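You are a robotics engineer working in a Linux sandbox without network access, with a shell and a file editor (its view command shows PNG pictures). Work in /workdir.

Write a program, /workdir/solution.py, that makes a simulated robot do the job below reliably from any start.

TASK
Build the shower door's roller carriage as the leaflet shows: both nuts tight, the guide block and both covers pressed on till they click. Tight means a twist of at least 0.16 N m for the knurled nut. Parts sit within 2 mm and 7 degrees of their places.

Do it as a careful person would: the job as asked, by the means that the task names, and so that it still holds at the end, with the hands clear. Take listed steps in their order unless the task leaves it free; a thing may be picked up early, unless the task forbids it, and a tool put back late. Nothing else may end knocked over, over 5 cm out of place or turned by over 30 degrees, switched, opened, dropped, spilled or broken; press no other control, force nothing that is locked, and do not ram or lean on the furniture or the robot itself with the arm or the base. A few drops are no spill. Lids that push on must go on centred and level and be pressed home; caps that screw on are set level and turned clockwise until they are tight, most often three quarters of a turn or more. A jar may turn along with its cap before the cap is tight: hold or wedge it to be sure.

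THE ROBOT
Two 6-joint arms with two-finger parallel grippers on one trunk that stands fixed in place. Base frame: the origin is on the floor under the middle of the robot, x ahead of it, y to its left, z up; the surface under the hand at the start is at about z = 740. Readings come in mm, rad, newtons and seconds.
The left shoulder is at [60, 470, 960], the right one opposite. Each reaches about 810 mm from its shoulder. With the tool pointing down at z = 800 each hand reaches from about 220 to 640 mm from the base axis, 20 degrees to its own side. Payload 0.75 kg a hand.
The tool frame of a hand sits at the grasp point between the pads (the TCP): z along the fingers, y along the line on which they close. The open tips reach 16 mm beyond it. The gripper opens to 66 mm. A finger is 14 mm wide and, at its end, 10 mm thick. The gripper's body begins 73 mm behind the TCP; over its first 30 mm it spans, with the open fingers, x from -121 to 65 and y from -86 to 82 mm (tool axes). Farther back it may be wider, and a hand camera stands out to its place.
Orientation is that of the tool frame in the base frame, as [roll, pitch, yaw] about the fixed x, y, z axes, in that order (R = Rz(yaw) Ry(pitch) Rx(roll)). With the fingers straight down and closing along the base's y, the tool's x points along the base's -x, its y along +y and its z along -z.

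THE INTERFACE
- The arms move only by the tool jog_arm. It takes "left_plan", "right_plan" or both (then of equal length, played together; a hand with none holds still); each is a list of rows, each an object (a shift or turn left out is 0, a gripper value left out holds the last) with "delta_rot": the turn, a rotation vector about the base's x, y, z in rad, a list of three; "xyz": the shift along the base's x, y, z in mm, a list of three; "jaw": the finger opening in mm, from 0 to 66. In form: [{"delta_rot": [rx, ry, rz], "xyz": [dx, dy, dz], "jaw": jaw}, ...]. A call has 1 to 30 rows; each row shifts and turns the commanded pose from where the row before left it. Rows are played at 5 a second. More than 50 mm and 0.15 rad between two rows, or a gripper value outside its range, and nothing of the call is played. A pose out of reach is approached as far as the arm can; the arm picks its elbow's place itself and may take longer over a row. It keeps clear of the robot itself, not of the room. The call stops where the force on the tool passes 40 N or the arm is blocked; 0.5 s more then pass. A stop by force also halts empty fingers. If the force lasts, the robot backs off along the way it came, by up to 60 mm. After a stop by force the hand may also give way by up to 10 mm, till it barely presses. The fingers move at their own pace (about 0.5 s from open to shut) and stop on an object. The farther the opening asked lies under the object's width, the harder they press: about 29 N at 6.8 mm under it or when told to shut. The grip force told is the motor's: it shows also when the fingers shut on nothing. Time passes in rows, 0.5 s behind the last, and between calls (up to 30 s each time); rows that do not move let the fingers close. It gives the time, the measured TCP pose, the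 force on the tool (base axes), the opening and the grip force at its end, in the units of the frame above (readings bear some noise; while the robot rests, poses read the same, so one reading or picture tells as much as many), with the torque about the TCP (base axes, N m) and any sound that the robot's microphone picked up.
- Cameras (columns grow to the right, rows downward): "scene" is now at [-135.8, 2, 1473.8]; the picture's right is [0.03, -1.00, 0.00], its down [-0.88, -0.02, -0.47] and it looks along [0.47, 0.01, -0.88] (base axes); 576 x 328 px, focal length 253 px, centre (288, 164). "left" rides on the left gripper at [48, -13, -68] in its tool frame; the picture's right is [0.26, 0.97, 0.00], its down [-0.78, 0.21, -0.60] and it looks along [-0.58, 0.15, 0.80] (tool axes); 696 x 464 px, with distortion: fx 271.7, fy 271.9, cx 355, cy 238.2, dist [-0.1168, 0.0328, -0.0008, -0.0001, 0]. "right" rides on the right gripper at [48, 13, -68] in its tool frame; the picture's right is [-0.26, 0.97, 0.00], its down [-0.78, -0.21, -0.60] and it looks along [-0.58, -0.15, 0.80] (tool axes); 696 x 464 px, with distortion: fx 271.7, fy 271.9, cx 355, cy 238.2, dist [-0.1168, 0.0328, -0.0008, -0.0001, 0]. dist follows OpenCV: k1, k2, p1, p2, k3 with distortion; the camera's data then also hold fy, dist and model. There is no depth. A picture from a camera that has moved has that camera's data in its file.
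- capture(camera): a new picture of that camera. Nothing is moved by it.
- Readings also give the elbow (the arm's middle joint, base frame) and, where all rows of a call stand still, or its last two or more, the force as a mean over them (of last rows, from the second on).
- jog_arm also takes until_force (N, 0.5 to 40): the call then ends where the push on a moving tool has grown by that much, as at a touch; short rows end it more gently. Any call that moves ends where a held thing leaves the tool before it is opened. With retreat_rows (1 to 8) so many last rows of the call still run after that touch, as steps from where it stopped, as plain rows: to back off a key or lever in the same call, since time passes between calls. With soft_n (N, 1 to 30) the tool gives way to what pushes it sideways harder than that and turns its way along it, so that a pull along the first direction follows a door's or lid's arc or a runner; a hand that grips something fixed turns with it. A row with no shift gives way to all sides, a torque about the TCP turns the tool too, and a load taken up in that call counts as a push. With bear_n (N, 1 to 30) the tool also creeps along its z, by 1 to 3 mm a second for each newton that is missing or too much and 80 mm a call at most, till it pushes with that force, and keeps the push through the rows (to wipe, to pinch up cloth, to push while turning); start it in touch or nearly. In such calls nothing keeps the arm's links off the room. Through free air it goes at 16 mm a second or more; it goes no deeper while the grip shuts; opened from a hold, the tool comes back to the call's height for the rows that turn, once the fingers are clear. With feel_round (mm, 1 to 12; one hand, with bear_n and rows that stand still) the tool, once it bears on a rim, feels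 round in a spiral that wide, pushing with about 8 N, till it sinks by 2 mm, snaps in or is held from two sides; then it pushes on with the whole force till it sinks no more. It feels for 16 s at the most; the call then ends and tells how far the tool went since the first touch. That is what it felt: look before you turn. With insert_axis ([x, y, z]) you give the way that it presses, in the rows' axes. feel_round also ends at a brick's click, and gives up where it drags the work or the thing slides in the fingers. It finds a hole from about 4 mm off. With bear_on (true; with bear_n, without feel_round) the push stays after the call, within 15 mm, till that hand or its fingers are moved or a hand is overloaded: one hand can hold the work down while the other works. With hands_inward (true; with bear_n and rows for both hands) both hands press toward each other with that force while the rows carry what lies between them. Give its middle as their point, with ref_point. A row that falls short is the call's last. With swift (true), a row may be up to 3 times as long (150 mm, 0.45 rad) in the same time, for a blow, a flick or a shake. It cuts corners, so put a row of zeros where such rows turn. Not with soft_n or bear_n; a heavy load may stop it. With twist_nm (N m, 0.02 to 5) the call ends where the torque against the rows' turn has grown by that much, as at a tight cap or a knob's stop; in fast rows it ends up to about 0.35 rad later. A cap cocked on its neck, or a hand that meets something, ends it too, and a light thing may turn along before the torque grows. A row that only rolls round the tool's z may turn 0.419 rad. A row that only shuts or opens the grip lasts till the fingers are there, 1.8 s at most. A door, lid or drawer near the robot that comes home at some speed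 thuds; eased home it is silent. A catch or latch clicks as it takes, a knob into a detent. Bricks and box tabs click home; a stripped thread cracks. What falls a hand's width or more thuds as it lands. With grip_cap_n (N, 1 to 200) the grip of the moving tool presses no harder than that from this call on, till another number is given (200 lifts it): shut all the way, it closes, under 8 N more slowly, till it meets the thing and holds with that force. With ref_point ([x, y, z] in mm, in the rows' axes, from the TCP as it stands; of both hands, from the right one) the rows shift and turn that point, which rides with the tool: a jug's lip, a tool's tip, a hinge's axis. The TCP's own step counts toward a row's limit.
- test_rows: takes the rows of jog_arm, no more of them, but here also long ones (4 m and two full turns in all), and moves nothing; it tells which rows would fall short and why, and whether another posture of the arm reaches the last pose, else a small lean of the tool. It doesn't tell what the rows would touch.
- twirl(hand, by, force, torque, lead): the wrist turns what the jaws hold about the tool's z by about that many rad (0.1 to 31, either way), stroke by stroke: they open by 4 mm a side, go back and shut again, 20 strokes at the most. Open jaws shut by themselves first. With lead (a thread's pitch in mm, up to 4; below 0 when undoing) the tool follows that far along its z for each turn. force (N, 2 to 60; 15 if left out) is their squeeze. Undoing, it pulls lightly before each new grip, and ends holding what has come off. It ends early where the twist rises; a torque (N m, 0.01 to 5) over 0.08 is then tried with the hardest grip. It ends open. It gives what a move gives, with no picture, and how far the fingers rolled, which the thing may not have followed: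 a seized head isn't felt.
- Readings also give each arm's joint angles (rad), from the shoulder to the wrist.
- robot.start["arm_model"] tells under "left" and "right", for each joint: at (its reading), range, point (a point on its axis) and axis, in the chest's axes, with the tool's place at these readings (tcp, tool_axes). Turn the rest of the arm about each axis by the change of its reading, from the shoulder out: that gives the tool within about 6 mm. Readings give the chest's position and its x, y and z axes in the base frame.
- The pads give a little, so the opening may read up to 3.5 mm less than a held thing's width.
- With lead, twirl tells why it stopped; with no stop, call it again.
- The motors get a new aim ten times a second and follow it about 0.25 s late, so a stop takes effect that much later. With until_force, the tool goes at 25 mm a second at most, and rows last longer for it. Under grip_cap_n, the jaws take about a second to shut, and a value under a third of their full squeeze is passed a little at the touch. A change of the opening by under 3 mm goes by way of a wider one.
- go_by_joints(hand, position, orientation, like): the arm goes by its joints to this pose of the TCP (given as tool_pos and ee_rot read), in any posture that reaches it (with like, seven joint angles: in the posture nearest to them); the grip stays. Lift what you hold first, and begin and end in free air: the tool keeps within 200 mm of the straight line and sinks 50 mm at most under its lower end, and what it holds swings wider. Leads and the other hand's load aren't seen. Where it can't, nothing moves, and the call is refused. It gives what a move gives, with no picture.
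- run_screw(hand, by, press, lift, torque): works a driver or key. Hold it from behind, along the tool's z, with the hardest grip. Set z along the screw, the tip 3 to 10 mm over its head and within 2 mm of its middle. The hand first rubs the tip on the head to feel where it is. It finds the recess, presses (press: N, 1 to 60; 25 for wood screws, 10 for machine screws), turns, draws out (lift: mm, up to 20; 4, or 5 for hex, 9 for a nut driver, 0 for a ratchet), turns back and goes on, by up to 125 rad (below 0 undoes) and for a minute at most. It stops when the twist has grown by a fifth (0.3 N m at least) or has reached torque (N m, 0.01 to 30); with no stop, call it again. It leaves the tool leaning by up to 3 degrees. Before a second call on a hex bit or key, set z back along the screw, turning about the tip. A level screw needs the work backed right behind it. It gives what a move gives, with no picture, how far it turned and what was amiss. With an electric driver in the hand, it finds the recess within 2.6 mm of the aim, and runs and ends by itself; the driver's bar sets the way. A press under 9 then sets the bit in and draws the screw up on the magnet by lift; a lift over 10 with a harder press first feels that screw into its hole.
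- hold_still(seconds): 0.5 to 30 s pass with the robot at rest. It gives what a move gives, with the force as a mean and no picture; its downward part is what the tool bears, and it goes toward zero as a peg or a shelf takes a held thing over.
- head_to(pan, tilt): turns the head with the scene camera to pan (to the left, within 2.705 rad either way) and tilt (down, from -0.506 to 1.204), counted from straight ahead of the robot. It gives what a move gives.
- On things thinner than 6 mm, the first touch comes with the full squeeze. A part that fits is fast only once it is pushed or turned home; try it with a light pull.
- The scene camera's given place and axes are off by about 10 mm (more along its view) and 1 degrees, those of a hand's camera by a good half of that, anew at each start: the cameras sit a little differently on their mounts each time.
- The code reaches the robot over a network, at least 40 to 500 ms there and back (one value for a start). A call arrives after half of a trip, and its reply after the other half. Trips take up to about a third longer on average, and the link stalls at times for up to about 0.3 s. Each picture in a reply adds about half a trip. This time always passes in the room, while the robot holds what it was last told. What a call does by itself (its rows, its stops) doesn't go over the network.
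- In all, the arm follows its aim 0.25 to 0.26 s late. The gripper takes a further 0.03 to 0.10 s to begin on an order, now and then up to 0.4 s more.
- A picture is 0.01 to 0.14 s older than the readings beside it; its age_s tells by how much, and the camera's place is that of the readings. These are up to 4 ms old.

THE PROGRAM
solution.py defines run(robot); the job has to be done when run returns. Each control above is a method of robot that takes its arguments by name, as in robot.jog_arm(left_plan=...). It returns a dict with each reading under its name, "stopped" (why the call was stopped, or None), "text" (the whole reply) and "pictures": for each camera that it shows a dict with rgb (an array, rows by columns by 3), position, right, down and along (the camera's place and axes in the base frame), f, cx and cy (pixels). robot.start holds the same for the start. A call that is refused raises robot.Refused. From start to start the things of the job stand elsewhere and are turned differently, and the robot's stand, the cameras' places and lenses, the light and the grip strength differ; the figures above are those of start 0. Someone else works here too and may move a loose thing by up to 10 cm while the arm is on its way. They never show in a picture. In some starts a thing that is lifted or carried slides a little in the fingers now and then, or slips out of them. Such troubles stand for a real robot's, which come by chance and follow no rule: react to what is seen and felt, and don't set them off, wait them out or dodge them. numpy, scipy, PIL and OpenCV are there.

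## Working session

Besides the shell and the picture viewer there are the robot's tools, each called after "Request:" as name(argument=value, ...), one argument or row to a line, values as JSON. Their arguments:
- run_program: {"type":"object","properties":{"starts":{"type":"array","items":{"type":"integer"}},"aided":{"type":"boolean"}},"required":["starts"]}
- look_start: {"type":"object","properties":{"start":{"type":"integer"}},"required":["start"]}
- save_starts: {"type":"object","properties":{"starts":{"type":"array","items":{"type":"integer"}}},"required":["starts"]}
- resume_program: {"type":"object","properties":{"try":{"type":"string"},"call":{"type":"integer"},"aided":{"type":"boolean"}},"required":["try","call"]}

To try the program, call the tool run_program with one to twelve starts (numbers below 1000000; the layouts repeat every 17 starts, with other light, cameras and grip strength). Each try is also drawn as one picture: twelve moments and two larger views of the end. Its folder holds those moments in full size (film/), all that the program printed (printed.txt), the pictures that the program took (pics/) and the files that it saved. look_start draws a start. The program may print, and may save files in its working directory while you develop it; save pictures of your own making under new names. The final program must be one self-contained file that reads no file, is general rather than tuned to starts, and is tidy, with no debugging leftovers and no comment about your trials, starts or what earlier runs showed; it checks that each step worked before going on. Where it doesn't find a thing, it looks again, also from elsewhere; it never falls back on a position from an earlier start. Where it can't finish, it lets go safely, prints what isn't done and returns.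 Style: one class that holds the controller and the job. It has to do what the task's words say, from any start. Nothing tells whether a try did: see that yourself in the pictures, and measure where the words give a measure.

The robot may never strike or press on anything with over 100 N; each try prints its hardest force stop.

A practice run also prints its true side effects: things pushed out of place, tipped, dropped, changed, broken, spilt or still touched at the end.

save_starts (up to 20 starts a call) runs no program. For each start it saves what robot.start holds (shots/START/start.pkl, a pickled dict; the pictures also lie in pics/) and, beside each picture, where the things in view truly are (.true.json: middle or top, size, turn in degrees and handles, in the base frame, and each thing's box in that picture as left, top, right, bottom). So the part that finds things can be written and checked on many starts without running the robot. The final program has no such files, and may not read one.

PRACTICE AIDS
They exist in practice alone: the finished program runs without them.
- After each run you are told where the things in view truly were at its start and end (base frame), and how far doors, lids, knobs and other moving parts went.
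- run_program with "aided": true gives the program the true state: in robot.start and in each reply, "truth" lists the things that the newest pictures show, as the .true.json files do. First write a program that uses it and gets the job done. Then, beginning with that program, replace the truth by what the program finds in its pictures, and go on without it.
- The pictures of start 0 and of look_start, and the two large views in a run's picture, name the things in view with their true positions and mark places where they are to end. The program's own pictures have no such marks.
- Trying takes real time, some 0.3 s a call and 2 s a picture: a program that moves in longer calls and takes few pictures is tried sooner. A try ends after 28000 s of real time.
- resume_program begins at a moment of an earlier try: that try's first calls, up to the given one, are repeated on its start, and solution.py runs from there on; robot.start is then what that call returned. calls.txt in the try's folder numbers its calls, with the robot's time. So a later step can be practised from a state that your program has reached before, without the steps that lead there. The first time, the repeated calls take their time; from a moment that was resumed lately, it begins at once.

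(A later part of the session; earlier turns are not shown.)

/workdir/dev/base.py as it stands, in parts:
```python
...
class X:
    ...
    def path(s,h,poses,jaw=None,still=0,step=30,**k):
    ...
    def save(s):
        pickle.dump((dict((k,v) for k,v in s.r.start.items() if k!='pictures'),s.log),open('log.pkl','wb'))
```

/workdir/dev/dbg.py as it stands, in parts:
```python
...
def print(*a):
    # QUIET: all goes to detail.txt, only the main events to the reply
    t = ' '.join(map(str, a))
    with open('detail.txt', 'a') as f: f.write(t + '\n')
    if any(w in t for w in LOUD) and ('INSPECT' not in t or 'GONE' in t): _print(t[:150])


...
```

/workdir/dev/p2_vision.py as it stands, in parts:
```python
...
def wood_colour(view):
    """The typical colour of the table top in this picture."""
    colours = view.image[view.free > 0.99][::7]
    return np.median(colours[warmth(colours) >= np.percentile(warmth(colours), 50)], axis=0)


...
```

View /workdir/runs/035_start1997/film.png

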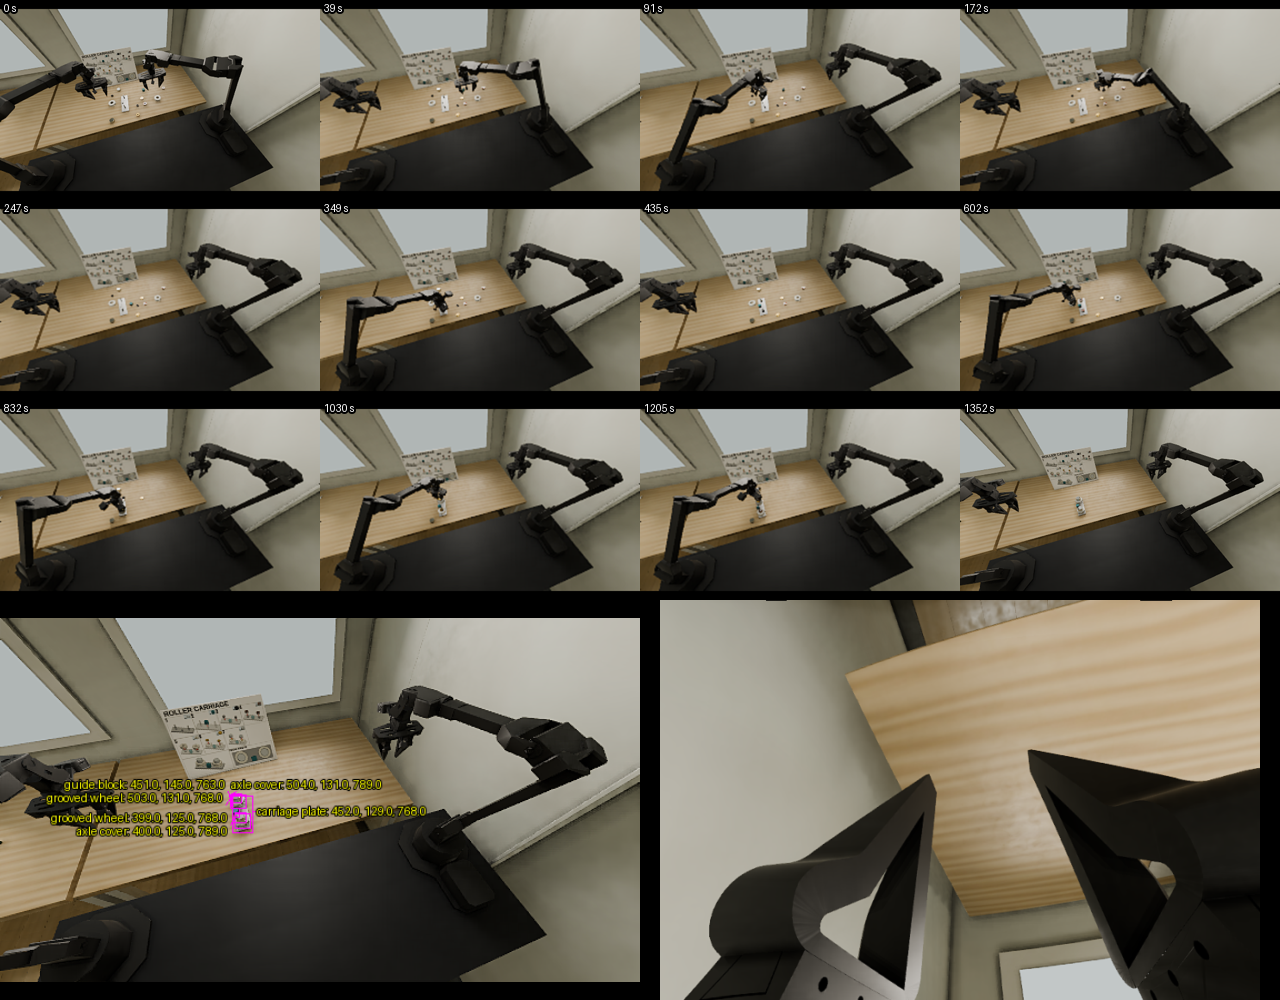

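```bash
cd /workdir; python3 - <<'E'
from PIL import Image
d='runs/035_start1997/pics/'
names=['093','095','097','100','118','121']
ims=[Image.open(d+n+'_right.png').convert('RGB') for n in names]
W,H=ims[0].size
o=Image.new('RGB',(W*2,H*3))
for i,m in enumerate(ims): o.paste(m,((i%2)*W,(i//2)*H))
o.save('/workdir/dev/v1997.png')
E
sed -n '/^def fit_part/,/^def /p;/^def looks_like/,/^def /p;/^def steadiest/,/^def /p' dev/p2_vision.py; cat dev/off.py | head -60
```

```text
def steadiest(fits):
    """Of fits that assume less and less, the first that no later one clearly beats."""
    return reduce(lambda fit, freer: freer if freer.match > fit.match + 0.15 else fit, fits)


def shift_scores(view, edges, pose, shifts, rising=False):
def looks_like(view, kind, pose):
    """Whether the colours on the top of a thing at this pose are those of this kind of part."""
    part = PARTS[kind]
    light, warm, red = tint(view, pose, *part.band, part.height)
    core_light, core_warm, core_red = tint(view, pose, *part.core, part.height)
    if kind == "nut":
        return (core_light < min(-0.4, light - 0.35) and core_warm > 0.1
                and not looks_like(view, "bearing", pose))
    return {"block": warm < -0.45 and red < -0.3,
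            "ring": light < -0.15 and warm < 0.2 and red > -0.3,
            "bearing": red > core_red + 0.09 and core_light > -0.6,
            "wheel": light > 0.05 and warm < -0.15 and core_light < light - 0.25,
            "cover": max(warm, core_warm) < 0.0 and max(warm + red, core_warm + core_red) < -0.12 and red > -0.3}[kind]


def on_wood(view, pose, radius):
def fit_part(view, kind, guess, reach, sink=1.0):
    """Fits an upright part that stands up to reach from the guess."""
    outline = part_outline(kind)
    guess = best_shift([view], outline, [guess], reach)
    doubt = (3.0, 3.0, sink, 0.002, 0.002, 0.15 if PARTS[kind].sides else 0.002)
    return fit_outline(view, outline, guess, doubt, spans=(2.5, 2, 1.5, 1.5))


def find_parts(view):
"""offline helpers"""
import sys; sys.path.insert(0,"/workdir/dev")
import pickle,glob,json,sys,time
exec(open('/workdir/dev/p1_geom.py').read()+open('/workdir/dev/p2_vision.py').read())
np.set_printoptions(precision=2,suppress=True,linewidth=220)
import kin, vis
FM=pickle.load(open('/workdir/dev/finger.pkl','rb'))[1]
def oldview(rgb,tool,mount,w):
    img=rgb.astype(np.float32); v=SimpleNamespace(image=img,pose=tool@mount,focal=vis.F,centre=vis.C0,dist=vis.DIST,free=np.pad(np.ones((458,690),np.float32),3))
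    for hull in FINGER_HULLS:
        for sd in(-1,1): mask_out(v,apply(tool,finger_points(hull,w,sd)))
    v.wood=wood_colour(v); g=150/v.wood.mean(); v.image*=g; v.wood*=g
    return v
def omount(s,h):
    x=FM[f'{s}{h}']; t,R=vis.nominal(h); return pose_of(t+x[:3],turn(x[3:])@R)
def draw(v,items,zoom=1,tint=True):
    im=np.clip(v.image[...,::-1],0,255).copy()
    if tint: im[v.free<.5]=im[v.free<.5]*.8+[40,0,0]
    im=cv2.resize(im.astype(np.uint8),None,fx=zoom,fy=zoom,interpolation=cv2.INTER_CUBIC if zoom>1 else cv2.INTER_AREA)
    for outline,pose,col in items:
        P=apply(pose,outline(apply(np.linalg.inv(pose),v.pose[:3,3]))[:,:3])
        for u in project(v,P)[shows(v,P)]: cv2.circle(im,tuple(np.round((u+.5)*zoom-.5).astype(int)),1 if zoom>1.5 else 0,col,-1)
    return im
def sheet(ims,n,f='/tmp/a.png'):
    ims=list(ims); ims+=[ims[0]*0]*(-len(ims)%n); cv2.imwrite(f,np.vstack([np.hstack(ims[i:i+n]) for i in range(0,len(ims),n)]))
exec(open('/workdir/dev/p3_job.py').read())
def rd(d,h): return pose_of(d[h+'_tool_pos'],kin.rpy(d[h+'_ee_rot']))
def gaps(run,s):
    log=pickle.load(open(f'/workdir/runs/{run}/log.pkl','rb')); st=pickle.load(open(f'/workdir/shots/{s}/start.pkl','rb'))
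    cmd={h:rd(st,h) for h in HANDS}; out=[]
    for d in log:
        if d['call']!='jog_arm': continue
        for h in HANDS:
            if h+'_plan' in d['args']:
                U=[inverse(h,cmd[h])]
                for r in d['args'][h+'_plan']: cmd[h]=nudged(cmd[h],np.r_[r.get('xyz',[0,0,0]),r.get('delta_rot',[0,0,0])]); U.append(inverse(h,cmd[h]))
                out.append(SimpleNamespace(h=h,n=d['n'],U=np.array(U),q=inverse(h,rd(d,h)),d=d))
    return out
def loadb(run,n=None):
    f=sorted(glob.glob(f'/workdir/runs/{run}/state_*.pkl'),key=lambda f:int(f.split('_')[-1][:-4]))[0] if n is None else f'/workdir/runs/{run}/state_{n}.pkl'
    b=CarriageBuilder.__new__(CarriageBuilder); vars(b).update(pickle.load(open(f,'rb'))); return b
def caps(run):
    log=pickle.load(open(f'/workdir/runs/{run}/log.pkl','rb')); fs=[f for f in sorted(glob.glob(f'/workdir/runs/{run}/pics/*.png'),key=lambda f:int(f.split('/')[-1].split('_')[0])) if not f.split('/')[-1].startswith('000')]
    out={}; last=None; C=[d for d in log if d['call']=='capture']; fs=fs[len(fs)-len(C):]
    for d in log:
        if d['call']=='capture': out[d['n']]=SimpleNamespace(file=fs[len(out)],hand=d['args']['camera'],read=last,tag=d['tag'],truth=d.get('truth'))
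        elif 'left_width' in d: last=d
    return out
def loadview(b,c):
    j=json.load(open(c.file[:-4]+'.json')); j['rgb']=cv2.imread(c.file)[...,::-1]; j['dist']=np.array(j['dist'])
    b.robot=SimpleNamespace(capture=lambda camera:{'pictures':{camera:j}}); arm=b.arms[HANDS.index(c.hand)]
    arm.opening=c.read[c.hand+'_width']; arm.q=inverse(c.hand,rd(c.read,c.hand)); return b.look(arm)
def crop(v,items,centre,half,size=330):
    u=project(v,centre); s=half*272/np.linalg.norm(v.pose[:3,3]-centre); z=size/(2*s)
    M=np.array([[z,0,size/2-z*u[0]],[0,z,size/2-z*u[1]]]); im=cv2.warpAffine(np.clip(v.image[...,::-1],0,255).astype(np.uint8),M,(size,size),flags=cv2.INTER_CUBIC)
    for outline,pose,col in items:
        P=apply(pose,outline(apply(np.linalg.inv(pose),v.pose[:3,3]))[:,:3])
        for p in project(v,P)[shows(v,P)]: cv2.circle(im,tuple(np.round(M@np.r_[p,1]).astype(int)),1,col,-1)
    return im
def loadsv(run):
```

View /workdir/dev/v1997.png

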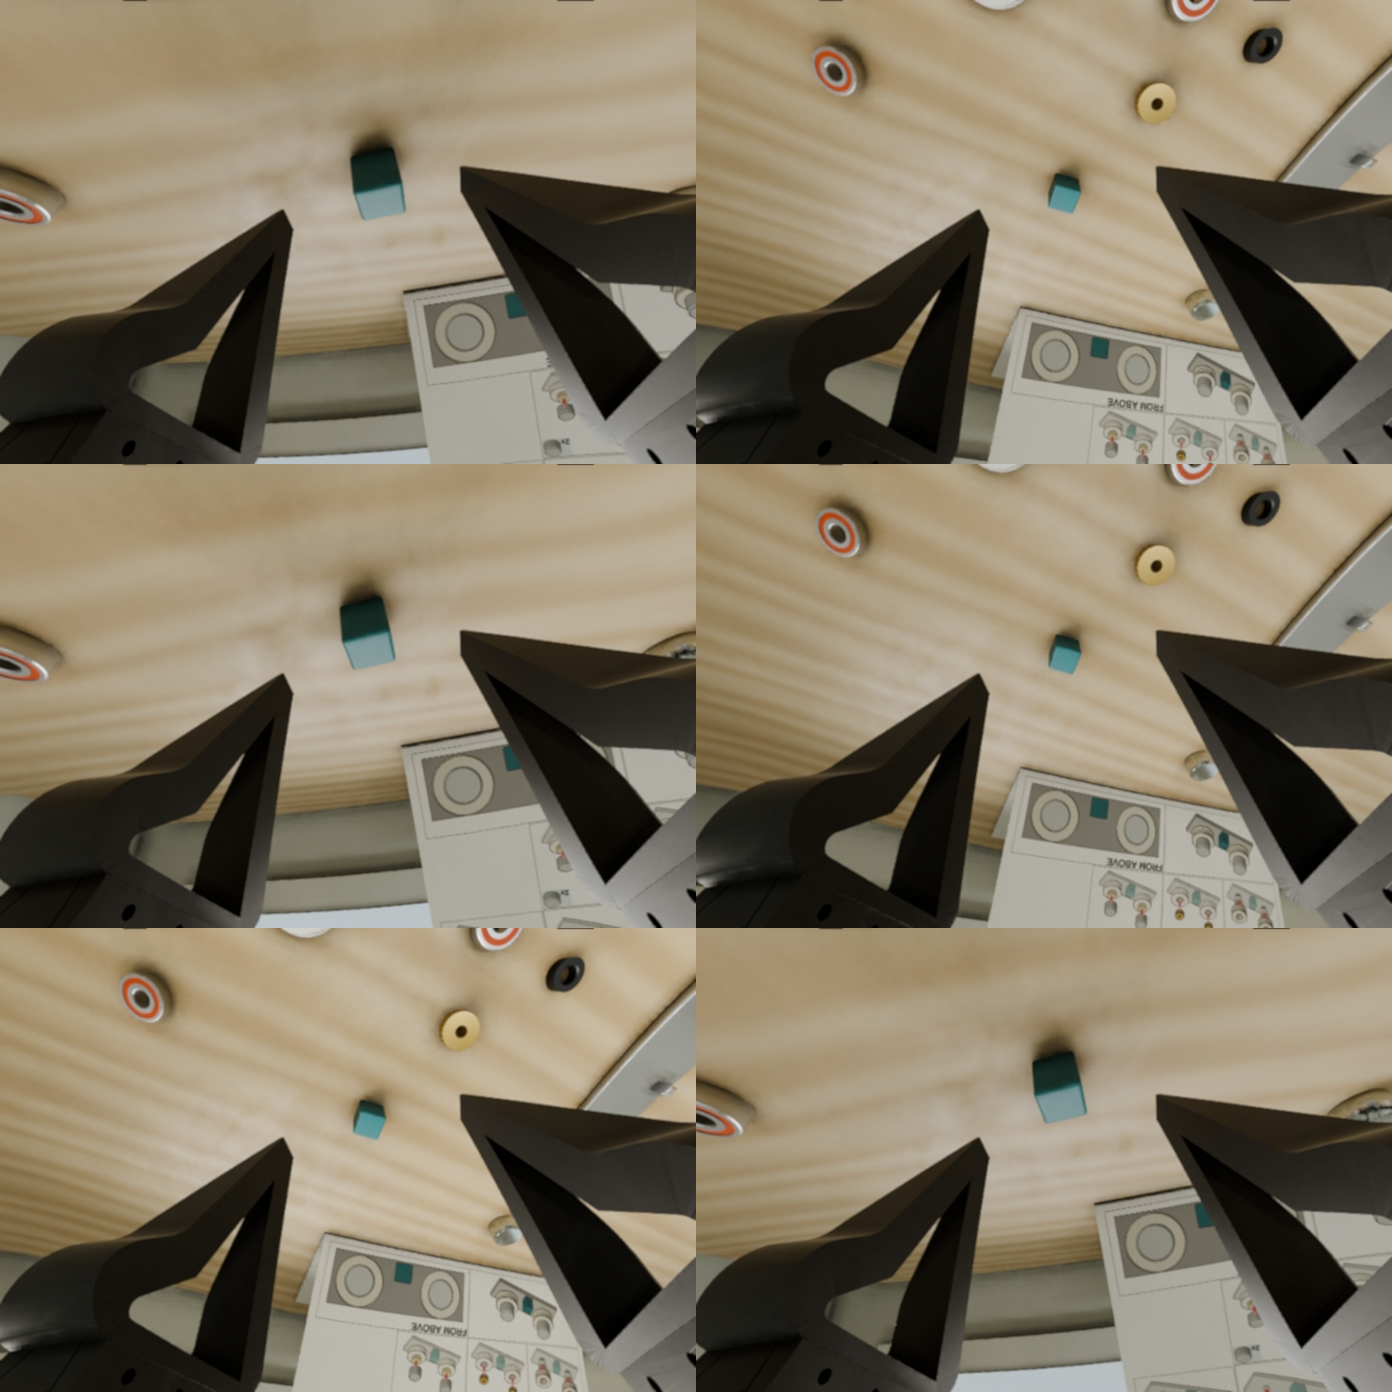

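```bash
cd /workdir; sed -n '/^def wood_colour/,/^def /p;/^def tint/,/^def /p;/^def find_parts/,/^def [a-z_]*(.*):$/p' dev/p2_vision.py; sed -n '/^def find_parts/,/^def find_plate/p' dev/p2_vision.py | head -70; cat runs/035_start1997/pics/093_right.json
```

```text
def wood_colour(view):
    """The typical colour of the table top in this picture."""
    colours = view.image[view.free > 0.99][::7]
    return np.median(colours[warmth(colours) >= np.percentile(warmth(colours), 50)], axis=0)


def greyness(view, colours):
def tint(view, pose, inner, outer, height):
    """Lightness, warmth and redness of a level ring on a thing, relative to the wood."""
    points = apply(pose, np.vstack([circle((0, 0), radius, height, 24)[:, :3]
                                    for radius in np.linspace(inner, outer, 3)]))
    seen = shows(view, points)
    if seen.sum() < 10:
        return np.full(3, np.nan)
    r, g, b = np.log((sample(view.image, project(view, points[seen])) + 6.0) / (view.wood + 6.0)).T
    return np.median([(r + g + b) / 3, r - b, r - g], axis=1)


def looks_like(view, kind, pose):
def find_parts(view):
    """The loose parts in a picture, best first, each as a fit with its kind."""
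    height = 14.0
    colours, valid, places = top_view(view, height, 1.0)
    maps = roundness(colours, valid, {PARTS[kind].circles[0][0] for kind in STEPS if PARTS[kind].circles})
    relative = np.log((colours + 6.0) / (view.wood + 6.0))
    teal = np.float32(valid & (relative[..., 0] - relative[..., 1] < -0.3))
    eye, found = view.pose[:3, 3], []
    for kind in STEPS:
        part = PARTS[kind]
        score = maps[part.circles[0][0]] if part.circles else cv2.GaussianBlur(teal, (0, 0), 8.0)
        for index in peaks(score, 0.2, 21)[:8]:
            top = eye + (places[index] - eye) * (eye[2] - TABLE - part.height) / (eye[2] - TABLE - height)
            yaws, reach = ([0.0], 3.2) if part.circles else (np.arange(6) * np.pi / 12, 12.0)
            fit = max((fit_part(view, kind, pose_of((*top[:2], TABLE), rot_z(yaw)), reach) for yaw in yaws),
                      key=lambda fit: fit.match)
            if (fit.seen > 0.7 and fit.match > 0.5 and looks_like(view, kind, fit.pose)
                    and on_wood(view, fit.pose, part.radius)):
                fit.kind = kind
                found.append(fit)
    found.sort(key=lambda fit: -fit.match - 0.02 * PARTS[fit.kind].radius)
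    return [fit for i, fit in enumerate(found)
            if all(distance(fit.pose, better.pose) > 22.0 for better in found[:i])]


def find_things(view, plate):
def find_parts(view):
    """The loose parts in a picture, best first, each as a fit with its kind."""
    height = 14.0
    colours, valid, places = top_view(view, height, 1.0)
    maps = roundness(colours, valid, {PARTS[kind].circles[0][0] for kind in STEPS if PARTS[kind].circles})
    relative = np.log((colours + 6.0) / (view.wood + 6.0))
    teal = np.float32(valid & (relative[..., 0] - relative[..., 1] < -0.3))
    eye, found = view.pose[:3, 3], []
    for kind in STEPS:
        part = PARTS[kind]
        score = maps[part.circles[0][0]] if part.circles else cv2.GaussianBlur(teal, (0, 0), 8.0)
        for index in peaks(score, 0.2, 21)[:8]:
            top = eye + (places[index] - eye) * (eye[2] - TABLE - part.height) / (eye[2] - TABLE - height)
            yaws, reach = ([0.0], 3.2) if part.circles else (np.arange(6) * np.pi / 12, 12.0)
            fit = max((fit_part(view, kind, pose_of((*top[:2], TABLE), rot_z(yaw)), reach) for yaw in yaws),
                      key=lambda fit: fit.match)
            if (fit.seen > 0.7 and fit.match > 0.5 and looks_like(view, kind, fit.pose)
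                    and on_wood(view, fit.pose, part.radius)):
                fit.kind = kind
                found.append(fit)
    found.sort(key=lambda fit: -fit.match - 0.02 * PARTS[fit.kind].radius)
    return [fit for i, fit in enumerate(found)
            if all(distance(fit.pose, better.pose) > 22.0 for better in found[:i])]


def find_things(view, plate):
    """Rough poses of whatever stands out by its edges, other than the sides of the plate at this pose."""
    colours, valid, places = top_view(view, PLATE_TOP, 1.5, 240.0)
    soft = cv2.GaussianBlur(np.log(colours + 20.0), (0, 0), 0.8)
    slopes = np.stack([cv2.Sobel(soft, -1, 0, 1), cv2.Sobel(soft, -1, 1, 0)], -1) @ plate[:2, :2] / 8
    outside = np.abs(apply(np.linalg.inv(plate), places)[..., :2]) - PLATE_HALF
    along_side = (outside > -6.0) & (outside.max(-1, keepdims=True) < 10.0)
    slope = np.sqrt(((slopes ** 2).sum(-2) * ~along_side).sum(-1))
    edgy = np.clip((slope - 0.03) / 0.05, 0.0, 1.0) * cv2.erode(np.float32(valid), np.ones((5, 5)))
    return [level(pose_of(places[index])) for index in peaks(cv2.GaussianBlur(edgy, (0, 0), 7.0), 0.35, 21)]


def judge(views, posture, guess):
    """Fits a part in this posture to each of several views, and scores how well it does."""
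    doubt = (1.0, 1.0, 0.03, 0.002, 0.002, 0.1 if PARTS[posture].sides else 0.002)
    fits = [fit_outline(view, whole_outline(posture), guess, doubt, (2.5, 1.5, 1.5)) for view in views]
    points = sum(fit.points for fit in fits) + 1.0
    match = sum(fit.match * fit.points for fit in fits) / points
    pose = level(max(fits, key=lambda fit: fit.match * fit.seen).pose, guess[2, 3])
    return SimpleNamespace(kind=posture, pose=pose, match=match, score=(match - 0.4) * points)


def fit_postures(views, choice, spots):
    """Fits parts in these postures, turned all ways, to what several views show near these spots."""
    for posture, spot in product(choice, spots):
        for yaw in np.arange({0: 1, 2: 24, 4: 6}[PARTS[posture].sides]) * np.pi / 12:
            turned, reach = spot @ pose_of(rotation=rot_z(yaw)), 9.0 + PARTS[posture].radius / 2
            yield judge(views, posture, best_shift(views, whole_outline(posture), [turned], reach))


def fit_leanings(views, kind, spot):
    """Fits a part that leans on something, at any tilt, to what several views show near a spot."""
    outline, doubt = whole_outline(kind), np.array([3.0, 3.0, 3.0, 0.15, 0.15, 0.15])
    prior = np.diag(doubt ** -2.0)
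    for degrees in (20, 35, 50, 70, 110, 130, 145, 160)[:4 if kind in REVERSIBLE else 8]:
        guesses = [level(spot, TABLE + height) @ pose_of(rotation=rot_z(yaw)) @ PARTS[posture_at(kind, degrees)].lie
                   for height in (-2.0, 2.0, 6.0, 10.0) for yaw in np.arange(20) * np.pi / 10]
        pose = best_shift(views, outline, guesses, 9.0 + PARTS[kind].radius / 2, step=1.6)
        for span in (6, 5, 4, 3, 2, 2):
            fits = [fit_outline(view, outline, pose, doubt, (span,)) for view in views]
            pull = sum((fit.information + prior) @ difference(fit.pose, pose) for fit in fits)
            pose = nudged(pose, np.linalg.solve(prior + sum(fit.information for fit in fits), pull))
        posture = posture_at(kind, 5 * round(np.degrees(np.arccos(pose[2, 2])) / 5))
        if posture in leanings(kind):
            foot = apply(pose, PARTS[kind].height / 2 * UP) - PARTS[posture].height / 2 * UP
{"position": [479.4, -86.2, 845.3], "right": [0.1875, 0.9767, 0.1042], "down": [0.5388, -0.1909, 0.8205], "along": [0.8212, -0.0977, -0.5621], "f": 271.7, "cx": 355.0, "cy": 238.2, "fy": 271.9, "dist": [-0.1168, 0.0328, -0.0008, -0.0001, 0], "model": "radial", "age_s": 0.038}
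```

```bash
cd /workdir; cat > dev/t33.py <<'E'
exec(open('/workdir/dev/off.py').read())
d='/workdir/runs/035_start1997/pics/'
for n,(u,v) in (('093',(381,203)),('097',(369,189)),('102',None or (0,0)),('121',(366,179)),('095',(368,199))):
    if not u: continue
    im=np.float32(cv2.imread(d+n+'_right.png')[...,::-1])
    free=np.ones(im.shape[:2],np.float32); free[im.mean(-1)<60]=0
    view=SimpleNamespace(image=im,free=free); w=wood_colour(view)
    im*=150/w.mean(); w=w*150/w.mean()
    r,g,b=np.log((im[v-3:v+4,u-6:u+7].reshape(-1,3)+6)/(w+6)).T
    print(n,'light warm red',np.median([(r+g+b)/3,r-b,r-g],axis=1))
E
python3 dev/t33.py; sed -n '/^def part_outline/,/^def /p;/^def box_outline/,/^def /p' dev/p2_vision.py; grep -n "^def " dev/p2_vision.py
```

```text
093 light warm red [ 0.04 -0.49 -0.26]
097 light warm red [ 0.02 -0.5  -0.28]
121 light warm red [ 0.   -0.5  -0.29]
095 light warm red [-0.15 -0.83 -0.58]
def part_outline(posture):
    """The outline of a part, with only its clearest edges if it is upright."""
    def outline(eye):
        edges, solids = part_shape(posture, eye)
        return unhidden(np.vstack(edges), solids, eye)
    return outline if posture in STEPS else whole_outline(posture)


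def peg_outline(eye):
5:def project(view, points):
17:def sample(image, pixels):
24:def shows(view, points):
29:def mask_out(view, corners):
36:def mask_cylinder(view, foot, radius, height):
40:def without(view, obstacles, margin):
48:def finger_points(points, opening, side):
53:def hand_points(opening):
62:def line(start, end, count, margin=0.12):
69:def circle(middle, radius, height, count=None):
76:def wall(middle, radius, low, high, eye):
85:def rectangle(middle, half_x, half_y, height, spacing):
92:def square_walls(middle, half, low, high, eye):
103:def unhidden(edges, solids, eye):
117:def part_shape(kind, eye, middle=(0.0, 0.0), foot=0.0):
133:def block_edges(eye):
145:def round_edges(kind, eye):
153:def whole_outline(posture):
165:def part_outline(posture):
173:def peg_outline(eye):
178:def plate_outline(fitted=(), peg=True):
196:def finger_outline(opening):
205:def edge_normals(view, points, tangents):
212:def find_edges(view, pixels, normals, span, rising=False):
227:def fit_outline(view, outline, guess, doubt, spans=(4, 2.5, 1.5, 1.5), start=None, rising=False):
260:def steadiest(fits):
265:def shift_scores(view, edges, pose, shifts, rising=False):
281:def grid(*axes):
285:def top_view(view, height, step, radius=330.0):
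295:def warmth(colours):
299:def wood_colour(view):
305:def greyness(view, colours):
309:def share_in(image, area):
314:def find_plate(view):
330:def find_leaflet(views):
347:def roundness(colours, valid, radii):
364:def peaks(score, least, apart):
371:def tint(view, pose, inner, outer, height):
382:def looks_like(view, kind, pose):
397:def on_wood(view, pose, radius):
402:def best_shift(views, outline, guesses, reach, step=0.8):
412:def height_on_post(view, kind, post):
422:def fit_part(view, kind, guess, reach, sink=1.0):
430:def find_parts(view):
455:def find_things(view, plate):
467:def judge(views, posture, guess):
477:def fit_postures(views, choice, spots):
485:def fit_leanings(views, kind, spot):
```

```bash
cd /workdir; python3 - <<'E'
import glob,os
from PIL import Image, ImageDraw
out=[]
for run,t in (('035_start1992',298),('035_start1996',136)):
    caps=[float(l.split()[1]) for l in open(f'runs/{run}/calls.txt') if l.strip().endswith('capture')]
    fs=sorted([f for f in glob.glob(f'runs/{run}/pics/*.png') if not os.path.basename(f).startswith('000')],key=lambda f:int(os.path.basename(f).split('_')[0]))
    fs=fs[len(fs)-len(caps):]
    i=min(range(len(caps)),key=lambda i:abs(caps[i]-t))
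    for k in (i,i+1):
        m=Image.open(fs[k]).convert('RGB'); ImageDraw.Draw(m).text((5,5),f'{run} {caps[k]}',fill=(255,0,0)); out.append(m)
W,H=out[0].size
o=Image.new('RGB',(W*2,H*2))
for i,m in enumerate(out): o.paste(m,((i%2)*W,(i//2)*H))
o.save('dev/v1992.png')
E
```

```text
(no output)
```

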